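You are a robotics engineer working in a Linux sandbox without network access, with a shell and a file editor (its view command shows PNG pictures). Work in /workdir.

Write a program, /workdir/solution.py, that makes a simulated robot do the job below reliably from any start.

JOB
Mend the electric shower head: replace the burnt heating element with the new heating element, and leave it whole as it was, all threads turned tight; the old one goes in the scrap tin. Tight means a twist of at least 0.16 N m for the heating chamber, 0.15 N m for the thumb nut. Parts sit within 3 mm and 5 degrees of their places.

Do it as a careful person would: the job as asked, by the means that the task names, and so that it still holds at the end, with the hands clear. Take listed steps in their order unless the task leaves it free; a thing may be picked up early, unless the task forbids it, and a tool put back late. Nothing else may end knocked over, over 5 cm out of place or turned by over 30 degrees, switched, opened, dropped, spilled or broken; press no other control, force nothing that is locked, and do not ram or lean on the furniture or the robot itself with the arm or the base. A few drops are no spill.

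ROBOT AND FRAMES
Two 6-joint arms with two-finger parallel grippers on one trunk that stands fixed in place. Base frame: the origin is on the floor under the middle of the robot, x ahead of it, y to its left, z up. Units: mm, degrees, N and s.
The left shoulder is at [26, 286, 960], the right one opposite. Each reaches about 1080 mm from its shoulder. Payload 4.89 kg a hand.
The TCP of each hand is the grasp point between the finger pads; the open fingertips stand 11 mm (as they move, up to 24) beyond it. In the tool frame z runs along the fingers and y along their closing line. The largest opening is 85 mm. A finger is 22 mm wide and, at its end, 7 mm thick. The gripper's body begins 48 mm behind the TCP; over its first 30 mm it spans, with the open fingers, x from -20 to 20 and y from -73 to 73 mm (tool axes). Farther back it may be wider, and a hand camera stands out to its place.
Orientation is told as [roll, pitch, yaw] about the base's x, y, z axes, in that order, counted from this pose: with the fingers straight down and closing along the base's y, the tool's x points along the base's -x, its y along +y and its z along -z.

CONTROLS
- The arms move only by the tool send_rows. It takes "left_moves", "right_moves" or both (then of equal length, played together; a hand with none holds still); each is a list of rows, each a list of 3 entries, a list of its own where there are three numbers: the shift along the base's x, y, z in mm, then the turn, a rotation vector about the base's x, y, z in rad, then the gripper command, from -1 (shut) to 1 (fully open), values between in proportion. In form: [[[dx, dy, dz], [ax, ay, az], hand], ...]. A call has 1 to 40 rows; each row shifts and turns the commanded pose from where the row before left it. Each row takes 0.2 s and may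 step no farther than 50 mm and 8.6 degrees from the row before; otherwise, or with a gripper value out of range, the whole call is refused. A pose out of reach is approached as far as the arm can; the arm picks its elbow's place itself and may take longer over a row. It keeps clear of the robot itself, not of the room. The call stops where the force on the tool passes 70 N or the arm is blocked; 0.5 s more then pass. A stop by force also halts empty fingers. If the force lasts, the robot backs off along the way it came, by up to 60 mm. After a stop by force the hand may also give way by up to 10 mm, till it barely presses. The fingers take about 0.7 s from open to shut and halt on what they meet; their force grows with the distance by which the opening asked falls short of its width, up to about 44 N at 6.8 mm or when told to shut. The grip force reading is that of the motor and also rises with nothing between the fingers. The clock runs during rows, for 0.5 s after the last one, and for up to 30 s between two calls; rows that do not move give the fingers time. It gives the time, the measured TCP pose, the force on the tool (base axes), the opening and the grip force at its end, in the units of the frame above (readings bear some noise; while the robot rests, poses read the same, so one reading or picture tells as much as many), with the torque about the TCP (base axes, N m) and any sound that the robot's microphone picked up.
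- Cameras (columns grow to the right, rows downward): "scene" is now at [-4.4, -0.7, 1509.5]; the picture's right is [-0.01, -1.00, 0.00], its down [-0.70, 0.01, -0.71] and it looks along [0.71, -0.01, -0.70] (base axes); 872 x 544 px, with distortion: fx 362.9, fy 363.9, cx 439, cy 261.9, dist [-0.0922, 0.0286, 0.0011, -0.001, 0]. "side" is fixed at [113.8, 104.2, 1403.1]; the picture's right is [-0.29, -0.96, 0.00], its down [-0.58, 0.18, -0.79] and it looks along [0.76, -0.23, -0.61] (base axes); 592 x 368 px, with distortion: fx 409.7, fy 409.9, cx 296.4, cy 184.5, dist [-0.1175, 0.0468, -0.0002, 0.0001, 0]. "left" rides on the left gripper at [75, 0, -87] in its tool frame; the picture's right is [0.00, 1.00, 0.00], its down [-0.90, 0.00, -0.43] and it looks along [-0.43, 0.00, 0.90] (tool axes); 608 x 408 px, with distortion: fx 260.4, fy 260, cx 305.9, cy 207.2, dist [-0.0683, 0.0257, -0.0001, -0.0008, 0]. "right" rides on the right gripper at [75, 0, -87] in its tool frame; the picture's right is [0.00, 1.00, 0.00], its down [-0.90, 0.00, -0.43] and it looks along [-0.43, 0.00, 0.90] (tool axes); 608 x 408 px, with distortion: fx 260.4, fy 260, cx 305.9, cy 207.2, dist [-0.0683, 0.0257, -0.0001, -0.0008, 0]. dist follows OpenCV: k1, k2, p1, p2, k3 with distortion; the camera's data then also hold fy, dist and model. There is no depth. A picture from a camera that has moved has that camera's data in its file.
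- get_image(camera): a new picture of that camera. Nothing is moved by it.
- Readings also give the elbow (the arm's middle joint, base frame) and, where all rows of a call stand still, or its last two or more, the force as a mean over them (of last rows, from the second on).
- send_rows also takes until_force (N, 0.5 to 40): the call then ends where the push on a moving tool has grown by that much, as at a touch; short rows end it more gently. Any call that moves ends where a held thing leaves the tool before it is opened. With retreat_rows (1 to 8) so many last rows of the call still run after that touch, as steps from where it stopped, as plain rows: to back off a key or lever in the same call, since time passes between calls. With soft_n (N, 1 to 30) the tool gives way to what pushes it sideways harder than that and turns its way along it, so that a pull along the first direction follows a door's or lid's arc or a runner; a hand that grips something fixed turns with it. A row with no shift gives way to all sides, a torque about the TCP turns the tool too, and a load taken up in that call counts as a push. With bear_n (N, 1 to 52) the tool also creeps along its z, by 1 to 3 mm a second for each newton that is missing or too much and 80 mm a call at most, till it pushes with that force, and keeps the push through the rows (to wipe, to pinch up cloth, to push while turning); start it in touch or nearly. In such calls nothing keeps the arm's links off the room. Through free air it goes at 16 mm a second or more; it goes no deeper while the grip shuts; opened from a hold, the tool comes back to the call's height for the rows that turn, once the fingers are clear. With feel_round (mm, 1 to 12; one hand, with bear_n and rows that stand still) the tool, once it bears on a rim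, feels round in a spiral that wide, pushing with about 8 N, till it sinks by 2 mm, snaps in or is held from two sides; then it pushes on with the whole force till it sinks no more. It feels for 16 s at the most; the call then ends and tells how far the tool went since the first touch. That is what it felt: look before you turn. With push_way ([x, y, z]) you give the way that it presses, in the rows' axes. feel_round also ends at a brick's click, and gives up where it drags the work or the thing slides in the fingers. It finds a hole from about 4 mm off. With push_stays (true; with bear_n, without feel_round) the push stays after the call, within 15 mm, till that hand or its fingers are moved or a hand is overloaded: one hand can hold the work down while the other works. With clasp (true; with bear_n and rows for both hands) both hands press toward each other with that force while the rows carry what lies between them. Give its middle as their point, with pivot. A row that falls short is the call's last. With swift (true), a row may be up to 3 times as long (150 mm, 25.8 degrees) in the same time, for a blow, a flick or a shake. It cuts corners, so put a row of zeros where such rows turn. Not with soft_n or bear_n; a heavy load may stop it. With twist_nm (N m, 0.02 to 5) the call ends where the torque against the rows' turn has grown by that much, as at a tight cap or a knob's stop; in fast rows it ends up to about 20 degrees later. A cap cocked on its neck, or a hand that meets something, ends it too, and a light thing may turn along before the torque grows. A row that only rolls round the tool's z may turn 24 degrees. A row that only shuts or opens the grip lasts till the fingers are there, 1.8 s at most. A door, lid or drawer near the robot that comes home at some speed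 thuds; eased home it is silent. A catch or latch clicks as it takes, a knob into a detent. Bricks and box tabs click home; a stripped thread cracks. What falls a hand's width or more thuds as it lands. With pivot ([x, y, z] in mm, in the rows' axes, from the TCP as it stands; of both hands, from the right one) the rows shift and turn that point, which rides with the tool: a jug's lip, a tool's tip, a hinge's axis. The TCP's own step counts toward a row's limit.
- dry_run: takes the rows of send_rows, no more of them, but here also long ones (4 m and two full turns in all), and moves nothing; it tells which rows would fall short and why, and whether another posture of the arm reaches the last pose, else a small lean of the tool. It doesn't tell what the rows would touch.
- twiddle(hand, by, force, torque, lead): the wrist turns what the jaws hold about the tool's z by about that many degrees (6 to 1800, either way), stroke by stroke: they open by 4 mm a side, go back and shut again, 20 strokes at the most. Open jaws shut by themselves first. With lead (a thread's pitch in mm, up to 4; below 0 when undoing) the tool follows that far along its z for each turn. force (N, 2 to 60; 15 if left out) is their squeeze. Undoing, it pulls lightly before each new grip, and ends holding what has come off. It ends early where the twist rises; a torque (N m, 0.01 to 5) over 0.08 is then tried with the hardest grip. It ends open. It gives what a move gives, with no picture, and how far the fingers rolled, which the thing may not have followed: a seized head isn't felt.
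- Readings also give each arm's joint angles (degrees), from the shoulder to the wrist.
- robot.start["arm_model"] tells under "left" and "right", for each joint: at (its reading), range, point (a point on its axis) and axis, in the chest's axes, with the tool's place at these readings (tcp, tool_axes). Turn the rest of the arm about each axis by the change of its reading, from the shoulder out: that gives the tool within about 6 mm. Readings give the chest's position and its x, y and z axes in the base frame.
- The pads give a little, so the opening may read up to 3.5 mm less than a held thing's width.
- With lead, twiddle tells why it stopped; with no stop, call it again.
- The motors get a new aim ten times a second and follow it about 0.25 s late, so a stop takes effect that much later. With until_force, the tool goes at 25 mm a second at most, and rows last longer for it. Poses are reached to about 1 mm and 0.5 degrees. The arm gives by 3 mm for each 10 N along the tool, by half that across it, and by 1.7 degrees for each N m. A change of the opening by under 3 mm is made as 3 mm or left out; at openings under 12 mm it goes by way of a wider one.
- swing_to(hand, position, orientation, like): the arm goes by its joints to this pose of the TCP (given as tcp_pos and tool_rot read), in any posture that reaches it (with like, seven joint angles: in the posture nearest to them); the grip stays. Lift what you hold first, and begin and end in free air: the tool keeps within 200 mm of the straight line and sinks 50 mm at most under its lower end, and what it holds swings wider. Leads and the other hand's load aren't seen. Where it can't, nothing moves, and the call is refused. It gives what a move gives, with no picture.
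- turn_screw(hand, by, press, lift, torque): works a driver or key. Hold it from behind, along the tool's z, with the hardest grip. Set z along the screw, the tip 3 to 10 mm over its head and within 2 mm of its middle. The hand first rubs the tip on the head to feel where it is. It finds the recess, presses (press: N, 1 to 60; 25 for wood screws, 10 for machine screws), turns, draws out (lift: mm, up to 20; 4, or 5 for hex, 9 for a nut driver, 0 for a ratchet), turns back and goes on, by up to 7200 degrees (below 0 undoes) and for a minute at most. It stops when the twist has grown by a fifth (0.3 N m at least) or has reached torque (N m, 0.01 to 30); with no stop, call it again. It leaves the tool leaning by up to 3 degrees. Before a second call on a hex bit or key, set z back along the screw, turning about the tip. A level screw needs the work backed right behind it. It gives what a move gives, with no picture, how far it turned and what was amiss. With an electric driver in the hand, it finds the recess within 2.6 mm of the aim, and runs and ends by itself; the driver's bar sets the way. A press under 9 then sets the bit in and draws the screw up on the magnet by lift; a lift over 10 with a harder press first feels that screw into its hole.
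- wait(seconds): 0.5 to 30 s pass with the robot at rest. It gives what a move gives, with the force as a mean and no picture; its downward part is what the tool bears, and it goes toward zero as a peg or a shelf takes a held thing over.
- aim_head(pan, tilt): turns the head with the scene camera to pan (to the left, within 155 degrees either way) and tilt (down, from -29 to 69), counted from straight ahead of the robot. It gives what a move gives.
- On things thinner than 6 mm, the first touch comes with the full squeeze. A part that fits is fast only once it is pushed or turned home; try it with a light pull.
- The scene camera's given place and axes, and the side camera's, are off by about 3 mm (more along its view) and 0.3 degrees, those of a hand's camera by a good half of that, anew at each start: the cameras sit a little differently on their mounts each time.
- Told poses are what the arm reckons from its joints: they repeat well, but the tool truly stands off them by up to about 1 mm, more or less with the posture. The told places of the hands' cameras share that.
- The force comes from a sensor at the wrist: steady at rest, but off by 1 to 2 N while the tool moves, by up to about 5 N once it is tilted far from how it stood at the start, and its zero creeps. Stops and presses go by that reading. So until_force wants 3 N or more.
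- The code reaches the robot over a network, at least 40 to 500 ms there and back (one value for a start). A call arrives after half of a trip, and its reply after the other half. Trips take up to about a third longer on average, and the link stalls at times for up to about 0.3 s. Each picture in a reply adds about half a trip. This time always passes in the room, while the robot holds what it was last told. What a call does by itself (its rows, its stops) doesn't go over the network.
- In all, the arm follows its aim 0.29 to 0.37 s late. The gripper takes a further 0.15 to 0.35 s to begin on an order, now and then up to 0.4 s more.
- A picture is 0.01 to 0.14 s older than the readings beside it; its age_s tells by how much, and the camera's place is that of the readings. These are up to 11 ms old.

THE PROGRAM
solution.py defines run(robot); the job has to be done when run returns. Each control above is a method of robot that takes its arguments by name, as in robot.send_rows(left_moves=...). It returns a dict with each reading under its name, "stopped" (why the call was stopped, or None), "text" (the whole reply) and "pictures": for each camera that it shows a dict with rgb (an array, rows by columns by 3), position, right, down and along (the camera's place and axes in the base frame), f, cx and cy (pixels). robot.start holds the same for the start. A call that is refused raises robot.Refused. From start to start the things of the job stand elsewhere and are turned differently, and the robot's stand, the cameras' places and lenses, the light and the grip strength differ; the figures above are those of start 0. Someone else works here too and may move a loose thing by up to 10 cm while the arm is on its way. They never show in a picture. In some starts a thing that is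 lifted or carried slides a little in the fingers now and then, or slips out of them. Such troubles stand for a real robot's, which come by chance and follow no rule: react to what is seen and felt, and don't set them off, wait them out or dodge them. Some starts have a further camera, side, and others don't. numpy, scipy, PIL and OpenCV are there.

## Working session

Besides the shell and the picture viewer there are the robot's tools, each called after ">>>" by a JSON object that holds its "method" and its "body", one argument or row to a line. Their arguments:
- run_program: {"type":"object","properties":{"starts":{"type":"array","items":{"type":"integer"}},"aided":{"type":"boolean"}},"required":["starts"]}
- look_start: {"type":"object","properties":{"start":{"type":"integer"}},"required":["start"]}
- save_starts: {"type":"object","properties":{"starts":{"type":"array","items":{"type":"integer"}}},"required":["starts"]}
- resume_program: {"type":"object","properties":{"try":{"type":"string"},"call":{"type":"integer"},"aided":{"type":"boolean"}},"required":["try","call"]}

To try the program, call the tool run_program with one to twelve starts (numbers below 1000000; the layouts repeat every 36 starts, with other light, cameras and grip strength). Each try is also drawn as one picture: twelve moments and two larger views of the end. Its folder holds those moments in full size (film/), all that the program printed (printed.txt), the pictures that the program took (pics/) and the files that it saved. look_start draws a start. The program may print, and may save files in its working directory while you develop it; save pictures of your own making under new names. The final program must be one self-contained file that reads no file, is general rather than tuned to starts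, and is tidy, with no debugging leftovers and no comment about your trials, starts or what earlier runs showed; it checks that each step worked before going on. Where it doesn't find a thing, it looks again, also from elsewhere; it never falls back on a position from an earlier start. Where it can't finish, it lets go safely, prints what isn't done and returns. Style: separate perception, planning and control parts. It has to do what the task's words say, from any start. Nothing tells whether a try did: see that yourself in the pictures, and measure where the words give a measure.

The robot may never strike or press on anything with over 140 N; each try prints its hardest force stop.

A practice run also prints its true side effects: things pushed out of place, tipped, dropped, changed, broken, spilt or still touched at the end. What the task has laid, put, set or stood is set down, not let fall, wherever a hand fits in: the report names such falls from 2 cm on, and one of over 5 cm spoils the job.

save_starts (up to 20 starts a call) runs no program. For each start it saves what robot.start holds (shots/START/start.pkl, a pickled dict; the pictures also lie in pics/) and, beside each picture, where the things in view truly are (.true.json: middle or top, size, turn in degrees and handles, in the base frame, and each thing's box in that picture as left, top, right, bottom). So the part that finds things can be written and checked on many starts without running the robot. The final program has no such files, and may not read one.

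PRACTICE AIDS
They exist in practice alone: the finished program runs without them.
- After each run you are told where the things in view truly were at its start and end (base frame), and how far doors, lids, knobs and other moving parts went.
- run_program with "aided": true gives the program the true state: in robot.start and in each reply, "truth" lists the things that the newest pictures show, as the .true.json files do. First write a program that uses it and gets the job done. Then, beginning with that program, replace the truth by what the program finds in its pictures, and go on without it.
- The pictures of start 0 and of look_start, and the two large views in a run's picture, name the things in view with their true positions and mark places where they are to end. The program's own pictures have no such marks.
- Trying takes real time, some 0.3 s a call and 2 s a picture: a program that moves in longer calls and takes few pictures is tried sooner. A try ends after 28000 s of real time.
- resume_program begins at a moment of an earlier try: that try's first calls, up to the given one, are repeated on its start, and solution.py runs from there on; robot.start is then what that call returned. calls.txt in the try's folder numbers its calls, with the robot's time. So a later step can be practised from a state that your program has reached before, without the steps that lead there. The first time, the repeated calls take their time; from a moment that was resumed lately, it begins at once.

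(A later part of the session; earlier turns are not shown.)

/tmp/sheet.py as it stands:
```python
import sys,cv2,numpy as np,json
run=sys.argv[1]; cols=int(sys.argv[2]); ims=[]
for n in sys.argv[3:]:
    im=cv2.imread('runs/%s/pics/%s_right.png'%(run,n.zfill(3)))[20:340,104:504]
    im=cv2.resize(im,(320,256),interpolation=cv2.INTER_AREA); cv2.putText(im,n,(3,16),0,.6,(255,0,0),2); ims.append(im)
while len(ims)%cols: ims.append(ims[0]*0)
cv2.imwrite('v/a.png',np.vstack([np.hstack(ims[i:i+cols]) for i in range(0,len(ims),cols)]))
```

View /workdir/v/a.png

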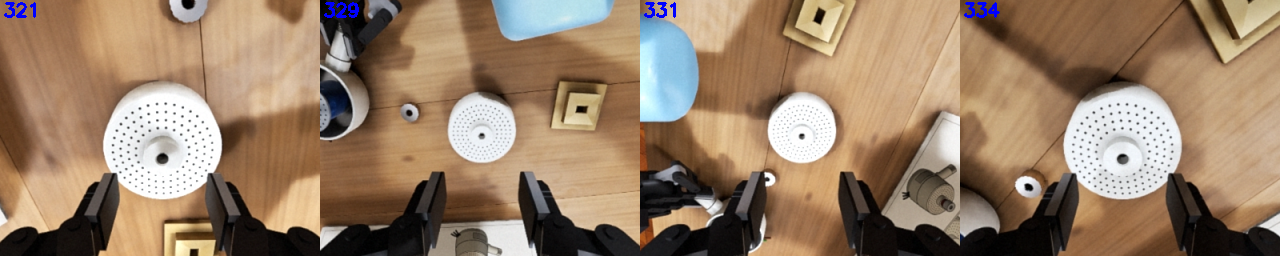

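>>> {"method": "run_program", "body": {
  "starts": [1008,1009,1010,1011,1012,1013,1014,1015,1016,1017,1018,1019]
}}

```text
start 1008: the program ran to its end; ended at 788 s after 367 calls; force stops 0; side effects: none; picture: runs/049_start1008/film.png
truly, at the start (base frame, mm): shower body middle [801.0, -66.0, 765.0], turned -20.0 degrees; spray face middle [816.0, -72.0, 814.0], turned -20.0 degrees; seal ring middle [816.0, -72.0, 842.0], turned -20.0 degrees; new heating element middle [588.0, 112.0, 775.0], turned -54.0 degrees; thumb nut middle [816.0, -72.0, 853.0], turned -20.0 degrees; scrap tin top [987.0, -240.0, 744.0], turned -42.0 degrees; spares block middle [588.0, 112.0, 750.0], turned -54.0 degrees; woven napkin middle [570.0, 460.0, 768.0], its own corners [[625.0, 475.0, 765.0], [527.0, 453.0, 740.0], [583.0, 377.0, 740.0], [668.0, 491.0, 740.0]], 23% lying open
truly, at the end (base frame, mm): shower body middle [801.0, -66.0, 765.0], turned -20.0 degrees; spray face middle [817.0, -73.0, 814.0], turned -17.0 degrees; seal ring middle [816.0, -73.0, 842.0], turned -16.0 degrees; new heating element middle [816.0, -72.0, 780.0], turned -20.0 degrees; heating chamber middle [816.0, -72.0, 804.0], turned -73.0 degrees; thumb nut middle [816.0, -72.0, 853.0], turned 97.0 degrees; burnt heating element middle [949.0, -216.0, 756.0], turned 140.0 degrees; scrap tin top [987.0, -240.0, 744.0], turned -42.0 degrees; leaflet middle [973.0, 134.0, 873.0], turned -51.0 degrees; scrap tin middle [987.0, -240.0, 756.0], turned -42.0 degrees; woven napkin middle [570.0, 460.0, 768.0], its own corners [[625.0, 475.0, 765.0], [527.0, 453.0, 740.0], [583.0, 377.0, 740.0], [668.0, 491.0, 740.0]], 23% lying open; spares block middle [588.0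, 112.0, 750.0], turned -55.0 degrees

start 1009: the program ran to its end; ended at 913 s after 376 calls; force stops 0; side effects: none; picture: runs/049_start1009/film.png
truly, at the start (base frame, mm): shower body middle [652.0, -88.0, 765.0], turned 8.0 degrees; spray face middle [668.0, -86.0, 814.0], turned 8.0 degrees; seal ring middle [668.0, -86.0, 842.0], turned 8.0 degrees; new heating element middle [618.0, 138.0, 775.0], turned -52.0 degrees; thumb nut middle [668.0, -86.0, 853.0], turned 8.0 degrees; scrap tin top [990.0, -245.0, 744.0], turned -53.0 degrees; spares block middle [618.0, 138.0, 750.0], turned -52.0 degrees; leaflet middle [984.0, 160.0, 873.0], turned -27.0 degrees; woven napkin middle [570.0, 460.0, 768.0], its own corners [[625.0, 475.0, 765.0], [527.0, 453.0, 740.0], [583.0, 377.0, 740.0], [668.0, 491.0, 740.0]], 23% lying open
truly, at the end (base frame, mm): shower body middle [653.0, -90.0, 765.0], turned 8.0 degrees; spray face middle [668.0, -88.0, 814.0], turned 10.0 degrees; seal ring middle [669.0, -88.0, 842.0], turned 11.0 degrees; new heating element middle [669.0, -88.0, 780.0], turned 10.0 degrees; heating chamber middle [669.0, -88.0, 804.0], turned 15.0 degrees; thumb nut middle [669.0, -88.0, 853.0], turned 138.0 degrees; burnt heating element middle [961.0, -215.0, 757.0], turned 126.0 degrees; scrap tin top [990.0, -245.0, 744.0], turned -54.0 degrees; woven napkin middle [570.0, 460.0, 768.0], its own corners [[625.0, 475.0, 765.0], [527.0, 453.0, 740.0], [583.0, 377.0, 740.0], [668.0, 491.0, 740.0]], 23% lying open; spares block middle [618.0, 138.0, 750.0], turned -52.0 degrees; scrap tin middle [990.0, -245.0, 756.0], turned -54.0 degrees; leaflet middle [984.0, 160.0, 873.0], turned -27.0 degrees

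start 1010: the program ran to its end; ended at 777 s after 390 calls; force stops 0; side effects: none; picture: runs/049_start1010/film.png
truly, at the start (base frame, mm): shower body middle [835.0, -119.0, 765.0], turned -113.0 degrees; spray face middle [828.0, -134.0, 814.0], turned -113.0 degrees; seal ring middle [828.0, -134.0, 842.0], turned -113.0 degrees; new heating element middle [655.0, 90.0, 775.0], turned -64.0 degrees; thumb nut middle [828.0, -134.0, 853.0], turned -113.0 degrees; scrap tin top [1018.0, -255.0, 744.0], turned -67.0 degrees; spares block middle [655.0, 90.0, 750.0], turned -64.0 degrees
truly, at the end (base frame, mm): shower body middle [819.0, -119.0, 765.0], turned -114.0 degrees; spray face middle [812.0, -134.0, 814.0], turned -111.0 degrees; seal ring middle [812.0, -135.0, 842.0], turned -115.0 degrees; new heating element middle [812.0, -134.0, 780.0], turned -113.0 degrees; heating chamber middle [812.0, -134.0, 804.0], turned 2.0 degrees; thumb nut middle [812.0, -134.0, 853.0], turned 17.0 degrees; burnt heating element middle [1011.0, -219.0, 756.0], turned -87.0 degrees; scrap tin top [1018.0, -255.0, 744.0], turned -67.0 degrees; scrap tin middle [1018.0, -255.0, 756.0], turned -67.0 degrees; leaflet middle [1005.0, 100.0, 873.0], turned -50.0 degrees; spares block middle [655.0, 90.0, 750.0], turned -64.0 degrees; woven napkin middle [605.0, 425.0, 768.0], its own corners [[661.0, 440.0, 765.0], [562.0, 417.0, 740.0], [618.0, 342.0, 740.0], [703.0, 456.0, 740.0]], 23% lying open

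start 1011: the program ran to its end; ended at 748 s after 375 calls; force stops 0; side effects: none; picture: runs/049_start1011/film.png
truly, at the start (base frame, mm): shower body middle [524.0, -545.0, 765.0], turned -33.0 degrees; spray face middle [538.0, -554.0, 814.0], turned -33.0 degrees; seal ring middle [538.0, -554.0, 842.0], turned -33.0 degrees; new heating element middle [555.0, -237.0, 775.0], turned -107.0 degrees; thumb nut middle [538.0, -554.0, 853.0], turned -33.0 degrees; scrap tin top [590.0, -760.0, 744.0], turned -94.0 degrees; woven napkin middle [778.0, 23.0, 768.0], its own corners [[828.0, -6.0, 765.0], [743.0, 48.0, 740.0], [729.0, -45.0, 740.0], [869.0, -24.0, 740.0]], 23% lying open; spares block middle [555.0, -237.0, 750.0], turned -107.0 degrees; scrap tin middle [590.0, -760.0, 756.0], turned -94.0 degrees
truly, at the end (base frame, mm): shower body middle [523.0, -546.0, 765.0], turned -34.0 degrees; spray face middle [536.0, -555.0, 814.0], turned -38.0 degrees; seal ring middle [536.0, -555.0, 842.0], turned -39.0 degrees; new heating element middle [537.0, -556.0, 780.0], turned -35.0 degrees; heating chamber middle [537.0, -556.0, 804.0], turned -9.0 degrees; thumb nut middle [537.0, -556.0, 853.0], turned 100.0 degrees; burnt heating element middle [604.0, -719.0, 756.0], turned 81.0 degrees; scrap tin top [590.0, -760.0, 744.0], turned -94.0 degrees; scrap tin middle [590.0, -760.0, 756.0], turned -94.0 degrees; leaflet middle [855.0, -507.0, 873.0], turned -87.0 degrees; spares block middle [555.0, -237.0, 750.0], turned -107.0 degrees

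start 1012: the program ran to its end; ended at 801 s after 375 calls; force stops 0; side effects: none; picture: runs/049_start1012/film.png
truly, at the start (base frame, mm): shower body middle [799.0, -221.0, 765.0], turned -8.0 degrees; spray face middle [815.0, -224.0, 814.0], turned -8.0 degrees; seal ring middle [815.0, -224.0, 842.0], turned -8.0 degrees; new heating element middle [635.0, 5.0, 775.0], turned -59.0 degrees; thumb nut middle [815.0, -224.0, 853.0], turned -8.0 degrees; scrap tin top [1047.0, -321.0, 744.0], turned -44.0 degrees; spares block middle [635.0, 5.0, 750.0], turned -59.0 degrees; woven napkin middle [605.0, 354.0, 768.0], its own corners [[661.0, 369.0, 765.0], [562.0, 347.0, 740.0], [618.0, 271.0, 740.0], [703.0, 385.0, 740.0]], 23% lying open; leaflet middle [1017.0, 43.0, 873.0], turned -41.0 degrees
truly, at the end (base frame, mm): shower body middle [800.0, -222.0, 765.0], turned -10.0 degrees; spray face middle [816.0, -224.0, 814.0], turned -7.0 degrees; seal ring middle [816.0, -225.0, 842.0], turned -9.0 degrees; new heating element middle [816.0, -225.0, 780.0], turned -10.0 degrees; heating chamber middle [816.0, -225.0, 804.0], turned -8.0 degrees; thumb nut middle [816.0, -225.0, 853.0], turned 118.0 degrees; burnt heating element middle [1025.0, -304.0, 757.0], turned -51.0 degrees; scrap tin top [1047.0, -321.0, 744.0], turned -44.0 degrees; scrap tin middle [1047.0, -321.0, 756.0], turned -44.0 degrees; woven napkin middle [605.0, 354.0, 768.0], its own corners [[661.0, 369.0, 765.0], [562.0, 347.0, 740.0], [618.0, 271.0, 740.0], [703.0, 385.0, 740.0]], 23% lying open; leaflet middle [1017.0, 43.0, 873.0], turned -41.0 degrees; spares block middle [635.0, 6.0, 750.0], turned -59.0 degrees

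start 1013: the program ran to its end; ended at 800 s after 376 calls; force stops 0; side effects: none; picture: runs/049_start1013/film.png
truly, at the start (base frame, mm): shower body middle [767.0, -66.0, 765.0], turned -83.0 degrees; spray face middle [769.0, -82.0, 814.0], turned -83.0 degrees; seal ring middle [769.0, -82.0, 842.0], turned -83.0 degrees; new heating element middle [648.0, 136.0, 775.0], turned -56.0 degrees; thumb nut middle [769.0, -82.0, 853.0], turned -83.0 degrees; scrap tin top [1016.0, -200.0, 744.0], turned -20.0 degrees; spares block middle [648.0, 136.0, 750.0], turned -56.0 degrees
truly, at the end (base frame, mm): shower body middle [770.0, -67.0, 765.0], turned -83.0 degrees; spray face middle [772.0, -83.0, 814.0], turned -85.0 degrees; seal ring middle [772.0, -83.0, 842.0], turned -75.0 degrees; new heating element middle [772.0, -83.0, 780.0], turned -84.0 degrees; heating chamber middle [772.0, -83.0, 804.0], turned -32.0 degrees; thumb nut middle [772.0, -83.0, 853.0], turned 38.0 degrees; burnt heating element middle [1010.0, -205.0, 757.0], turned 146.0 degrees; scrap tin top [1016.0, -200.0, 744.0], turned -20.0 degrees; spares block middle [648.0, 136.0, 750.0], turned -56.0 degrees; scrap tin middle [1016.0, -200.0, 756.0], turned -20.0 degrees; woven napkin middle [605.0, 496.0, 768.0], its own corners [[661.0, 510.0, 765.0], [562.0, 488.0, 740.0], [618.0, 413.0, 740.0], [703.0, 526.0, 740.0]], 23% lying open; leaflet middle [1021.0, 181.0, 873.0], turned -58.0 degrees

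start 1014: the program ran to its end; ended at 903 s after 384 calls; force stops 0; side effects: none; picture: runs/049_start1014/film.png
truly, at the start (base frame, mm): shower body middle [757.0, -24.0, 765.0], turned 24.0 degrees; spray face middle [772.0, -17.0, 814.0], turned 24.0 degrees; seal ring middle [772.0, -17.0, 842.0], turned 24.0 degrees; new heating element middle [623.0, 121.0, 775.0], turned -63.0 degrees; thumb nut middle [772.0, -17.0, 853.0], turned 24.0 degrees; scrap tin top [989.0, -231.0, 744.0], turned -66.0 degrees; spares block middle [623.0, 121.0, 750.0], turned -63.0 degrees; woven napkin middle [570.0, 460.0, 768.0], its own corners [[625.0, 475.0, 765.0], [527.0, 453.0, 740.0], [583.0, 377.0, 740.0], [668.0, 491.0, 740.0]], 23% lying open; leaflet middle [993.0, 155.0, 873.0], turned -50.0 degrees
truly, at the end (base frame, mm): shower body middle [756.0, -22.0, 765.0], turned 23.0 degrees; spray face middle [772.0, -16.0, 814.0], turned 20.0 degrees; seal ring middle [772.0, -16.0, 842.0], turned 19.0 degrees; new heating element middle [771.0, -16.0, 780.0], turned -158.0 degrees; heating chamber middle [771.0, -16.0, 804.0], turned -157.0 degrees; thumb nut middle [771.0, -16.0, 853.0], turned 152.0 degrees; burnt heating element middle [976.0, -204.0, 757.0], turned -66.0 degrees; scrap tin top [989.0, -231.0, 744.0], turned -66.0 degrees; spares block middle [623.0, 121.0, 750.0], turned -63.0 degrees; leaflet middle [993.0, 155.0, 873.0], turned -50.0 degrees; woven napkin middle [570.0, 460.0, 768.0], its own corners [[625.0, 475.0, 765.0], [527.0, 453.0, 740.0], [583.0, 377.0, 740.0], [668.0, 491.0, 740.0]], 23% lying open; scrap tin middle [989.0, -231.0, 756.0], turned -66.0 degrees

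start 1015: the program ran to its end; ended at 834 s after 379 calls; force stops 0; side effects: none; picture: runs/049_start1015/film.png
truly, at the start (base frame, mm): shower body middle [841.0, -91.0, 765.0], turned -37.0 degrees; spray face middle [855.0, -101.0, 814.0], turned -37.0 degrees; seal ring middle [855.0, -101.0, 842.0], turned -37.0 degrees; new heating element middle [633.0, 120.0, 775.0], turned -43.0 degrees; thumb nut middle [855.0, -101.0, 853.0], turned -37.0 degrees; scrap tin top [1020.0, -236.0, 744.0], turned -61.0 degrees; spares block middle [633.0, 120.0, 750.0], turned -43.0 degrees; leaflet middle [983.0, 113.0, 873.0], turned -43.0 degrees; woven napkin middle [570.0, 460.0, 768.0], its own corners [[625.0, 475.0, 765.0], [527.0, 453.0, 740.0], [583.0, 377.0, 740.0], [668.0, 491.0, 740.0]], 23% lying open
truly, at the end (base frame, mm): shower body middle [843.0, -90.0, 765.0], turned -43.0 degrees; spray face middle [855.0, -102.0, 814.0], turned -44.0 degrees; seal ring middle [855.0, -101.0, 842.0], turned -52.0 degrees; new heating element middle [855.0, -102.0, 780.0], turned -43.0 degrees; heating chamber middle [855.0, -102.0, 804.0], turned 28.0 degrees; thumb nut middle [855.0, -102.0, 853.0], turned -16.0 degrees; burnt heating element middle [1003.0, -199.0, 756.0], turned -68.0 degrees; scrap tin top [1020.0, -236.0, 744.0], turned -61.0 degrees; leaflet middle [983.0, 113.0, 873.0], turned -43.0 degrees; scrap tin middle [1020.0, -236.0, 756.0], turned -61.0 degrees; woven napkin middle [570.0, 460.0, 768.0], its own corners [[625.0, 475.0, 765.0], [527.0, 453.0, 740.0], [583.0, 377.0, 740.0], [668.0, 491.0, 740.0]], 23% lying open; spares block middle [633.0, 120.0, 750.0], turned -43.0 degrees

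start 1016: the program ran to its end; ended at 815 s after 397 calls; force stops 0; side effects: none; picture: runs/049_start1016/film.png
truly, at the start (base frame, mm): shower body middle [682.0, -105.0, 765.0], turned -104.0 degrees; spray face middle [678.0, -121.0, 814.0], turned -104.0 degrees; seal ring middle [678.0, -121.0, 842.0], turned -104.0 degrees; new heating element middle [625.0, 110.0, 775.0], turned -51.0 degrees; thumb nut middle [678.0, -121.0, 853.0], turned -104.0 degrees; scrap tin top [1011.0, -229.0, 744.0], turned -29.0 degrees; spares block middle [625.0, 110.0, 750.0], turned -51.0 degrees; woven napkin middle [570.0, 460.0, 768.0], its own corners [[625.0, 475.0, 765.0], [527.0, 453.0, 740.0], [583.0, 377.0, 740.0], [668.0, 491.0, 740.0]], 23% lying open
truly, at the end (base frame, mm): shower body middle [681.0, -105.0, 765.0], turned -104.0 degrees; spray face middle [677.0, -121.0, 814.0], turned -103.0 degrees; seal ring middle [677.0, -122.0, 842.0], turned -102.0 degrees; new heating element middle [676.0, -121.0, 780.0], turned -102.0 degrees; heating chamber middle [676.0, -121.0, 804.0], turned -9.0 degrees; thumb nut middle [676.0, -121.0, 853.0], turned -48.0 degrees; scrap tin top [1011.0, -230.0, 744.0], turned -29.0 degrees; spares block middle [625.0, 109.0, 750.0], turned -51.0 degrees; woven napkin middle [570.0, 460.0, 768.0], its own corners [[625.0, 475.0, 765.0], [527.0, 453.0, 740.0], [583.0, 377.0, 740.0], [668.0, 491.0, 740.0]], 23% lying open; scrap tin middle [1011.0, -230.0, 756.0], turned -29.0 degrees; leaflet middle [993.0, 129.0, 873.0], turned -46.0 degrees

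start 1017: the program ran to its end; ended at 863 s after 382 calls; force stops 0; side effects: none; picture: runs/049_start1017/film.png
truly, at the start (base frame, mm): shower body middle [746.0, -14.0, 765.0], turned -50.0 degrees; spray face middle [757.0, -26.0, 814.0], turned -50.0 degrees; seal ring middle [757.0, -26.0, 842.0], turned -50.0 degrees; new heating element middle [626.0, 198.0, 775.0], turned -27.0 degrees; thumb nut middle [757.0, -26.0, 853.0], turned -50.0 degrees; scrap tin top [1012.0, -142.0, 744.0], turned -78.0 degrees; spares block middle [626.0, 198.0, 750.0], turned -27.0 degrees; woven napkin middle [570.0, 531.0, 768.0], its own corners [[625.0, 546.0, 765.0], [527.0, 523.0, 740.0], [583.0, 448.0, 740.0], [668.0, 562.0, 740.0]], 23% lying open
truly, at the end (base frame, mm): shower body middle [746.0, -13.0, 765.0], turned -51.0 degrees; spray face middle [758.0, -26.0, 814.0], turned -54.0 degrees; seal ring middle [757.0, -26.0, 842.0], turned -57.0 degrees; new heating element middle [757.0, -26.0, 780.0], turned -50.0 degrees; heating chamber middle [757.0, -26.0, 804.0], turned -94.0 degrees; thumb nut middle [757.0, -26.0, 853.0], turned 70.0 degrees; burnt heating element middle [998.0, -139.0, 757.0], turned -76.0 degrees; scrap tin top [1011.0, -142.0, 744.0], turned -78.0 degrees; spares block middle [626.0, 198.0, 750.0], turned -27.0 degrees; scrap tin middle [1011.0, -142.0, 756.0], turned -78.0 degrees; woven napkin middle [570.0, 531.0, 768.0], its own corners [[625.0, 546.0, 765.0], [527.0, 523.0, 740.0], [583.0, 448.0, 740.0], [668.0, 562.0, 740.0]], 23% lying open; leaflet middle [986.0, 222.0, 873.0], turned -45.0 degrees

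start 1018: the program ran to its end; ended at 855 s after 369 calls; force stops 0; side effects: none; picture: runs/049_start1018/film.png
truly, at the start (base frame, mm): shower body middle [744.0, -82.0, 765.0], turned -1.0 degrees; spray face middle [760.0, -82.0, 814.0], turned -1.0 degrees; seal ring middle [760.0, -82.0, 842.0], turned -1.0 degrees; new heating element middle [655.0, 77.0, 775.0], turned -29.0 degrees; thumb nut middle [760.0, -82.0, 853.0], turned -1.0 degrees; scrap tin top [1023.0, -250.0, 744.0], turned -31.0 degrees; spares block middle [655.0, 77.0, 750.0], turned -29.0 degrees; woven napkin middle [605.0, 425.0, 768.0], its own corners [[661.0, 440.0, 765.0], [562.0, 417.0, 740.0], [618.0, 342.0, 740.0], [703.0, 456.0, 740.0]], 23% lying open
truly, at the end (base frame, mm): shower body middle [747.0, -86.0, 765.0], turned -2.0 degrees; spray face middle [763.0, -88.0, 814.0], turned 0.0 degrees; seal ring middle [763.0, -88.0, 842.0], turned 6.0 degrees; new heating element middle [763.0, -87.0, 780.0], turned -1.0 degrees; heating chamber middle [763.0, -87.0, 804.0], turned 11.0 degrees; thumb nut middle [763.0, -87.0, 853.0], turned 114.0 degrees; burnt heating element middle [993.0, -227.0, 756.0], turned 133.0 degrees; scrap tin top [1022.0, -251.0, 744.0], turned -31.0 degrees; spares block middle [655.0, 76.0, 750.0], turned -29.0 degrees; woven napkin middle [605.0, 425.0, 768.0], its own corners [[661.0, 440.0, 765.0], [562.0, 417.0, 740.0], [618.0, 342.0, 740.0], [703.0, 456.0, 740.0]], 23% lying open; leaflet middle [1032.0, 107.0, 873.0], turned -42.0 degrees; scrap tin middle [1022.0, -251.0, 756.0], turned -31.0 degrees

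start 1019: the program ran to its end; ended at 804 s after 378 calls; force stops 0; side effects: none; picture: runs/049_start1019/film.png
truly, at the start (base frame, mm): shower body middle [785.0, -100.0, 765.0], turned -23.0 degrees; spray face middle [800.0, -107.0, 814.0], turned -23.0 degrees; new heating element middle [619.0, 100.0, 775.0], turned -56.0 degrees; thumb nut middle [800.0, -107.0, 853.0], turned -23.0 degrees; scrap tin top [1001.0, -241.0, 744.0], turned -52.0 degrees; spares block middle [619.0, 100.0, 750.0], turned -56.0 degrees
truly, at the end (base frame, mm): shower body middle [784.0, -100.0, 765.0], turned -23.0 degrees; spray face middle [799.0, -107.0, 814.0], turned -22.0 degrees; seal ring middle [799.0, -106.0, 842.0], turned -21.0 degrees; new heating element middle [799.0, -107.0, 780.0], turned -21.0 degrees; heating chamber middle [799.0, -107.0, 804.0], turned -48.0 degrees; thumb nut middle [799.0, -107.0, 853.0], turned 109.0 degrees; burnt heating element middle [973.0, -209.0, 756.0], turned 123.0 degrees; scrap tin top [1000.0, -241.0, 744.0], turned -52.0 degrees; scrap tin middle [1000.0, -241.0, 756.0], turned -52.0 degrees; woven napkin middle [570.0, 460.0, 768.0], its own corners [[625.0, 475.0, 765.0], [527.0, 453.0, 740.0], [583.0, 377.0, 740.0], [668.0, 491.0, 740.0]], 23% lying open; leaflet middle [1008.0, 136.0, 873.0], turned -44.0 degrees; spares block middle [619.0, 100.0, 750.0], turned -56.0 degrees
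```

```bash
cd /workdir; ls runs/049_start1016/pics/*right.png | sed 's/.*\///;s/_right.png//' | tr '\n' ' '; echo; cat runs/049_start10*/printed.txt | wc -c; head -1 /tmp/new2.out; grep "^FAIL" /tmp/new2.out | cut -c1-300; ls runs/049_start1016/film
```

```text
000 006 009 011 014 017 020 024 027 034 039 107 111 113 120 125 129 136 141 144 152 156 160 195 200 204 211 215 218 226 231 235 239 268 271 278 312 315 321 328 331 336 344 346 351 358 362 369 441 
0
      1 FAIL     137 ok        12 warn 
FAIL 17 L17  4s 648 slip thumb nut [895.  14.] lying 90 | drew 44 mm 0 deg | CRAMP -999 (-999 w/o head) lean -60 d 161 | STOP right out of reach @nut:pick_up/close_on | the fingers met something over the thumb nut. @nut:pick_up/close_on | CRAMP -999 (-999 w/o head) lean -60 d 160 | Stopped: the fing
00_0s.png
01_33s.png
02_73s.png
03_97s.png
04_143s.png
05_183s.png
06_260s.png
07_332s.png
08_462s.png
09_572s.png
10_748s.png
11_815s.png
```

View /workdir/runs/049_start1016/film.png

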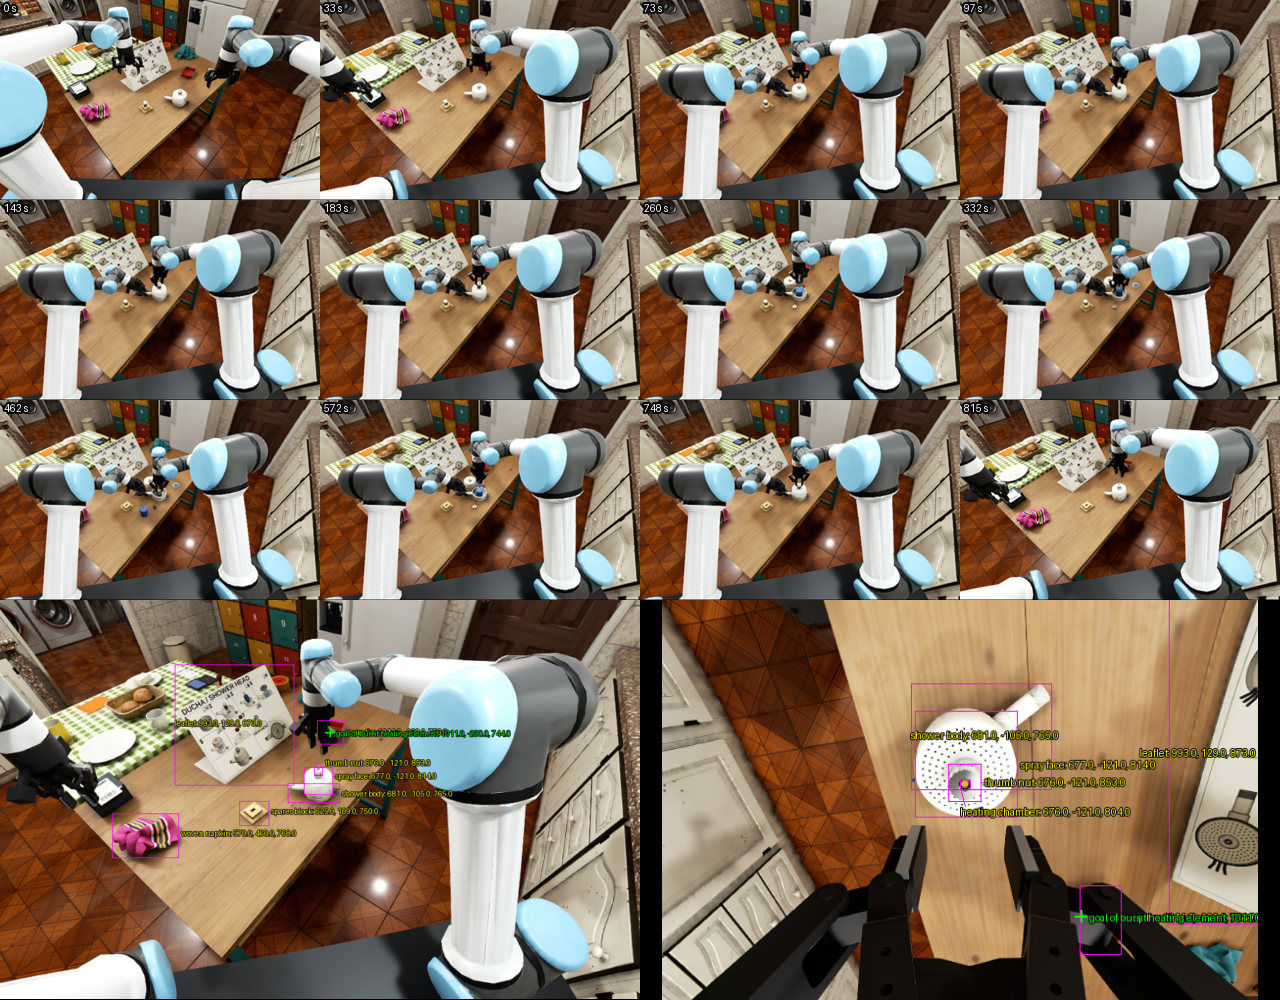

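```bash
cd /workdir; python3 /tmp/sheet.py 049_start1016 4 211 215 218 226 231 235 239 268
```

```text
(no output)
```

View /workdir/v/a.png

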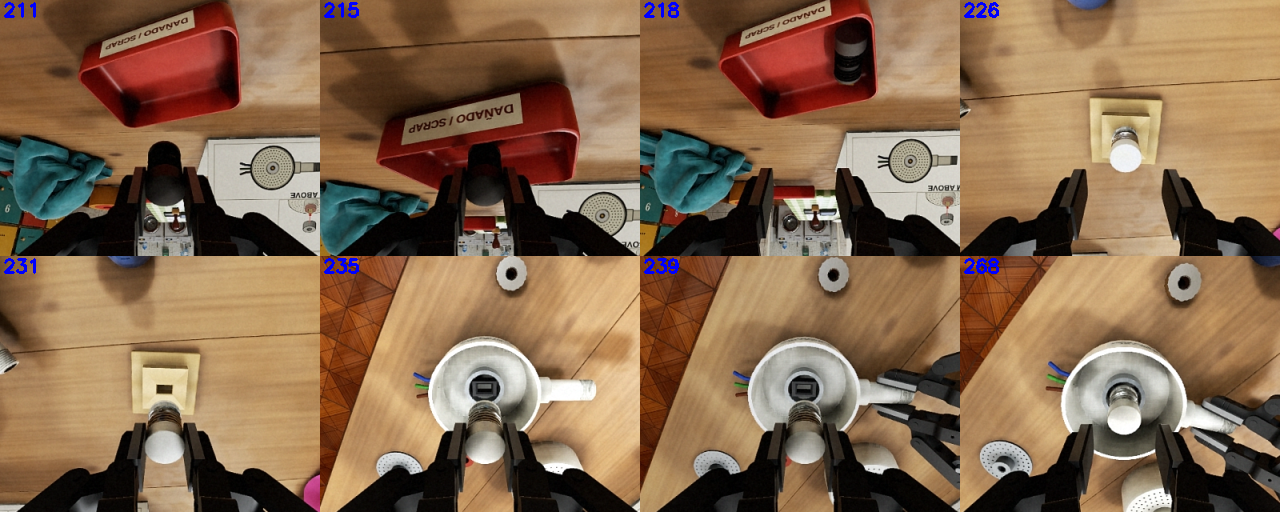

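```bash
cd /workdir && cmp solution.py v/solution_v17.py && echo same && python3 -m py_compile solution.py && echo compiles && wc -l solution.py && grep -nE "truth|open\(|pickle|imwrite|\.save\(" solution.py | head; ls -d */ | head -40
```

```text
same
compiles
2187 solution.py
1522:    def open(self, opening):
1635:        self.left.open(PIPE_OPENING)
1650:            left.open(PIPE_OPENING)
1841:            right.open(self.grasp.part.width + 16)
1888:            right.open(part.width + 16)
1894:        self.right.open(self.grasp.part.width + 16)
1904:        left.open(part.width + 30)
1908:        right.open(part.width + 20)
1912:        left.open(part.width + 30)
1962:        right.open(part.width + 24)
__pycache__/
dev/
pics/
runs/
shots/
src/
start0/
v/
```

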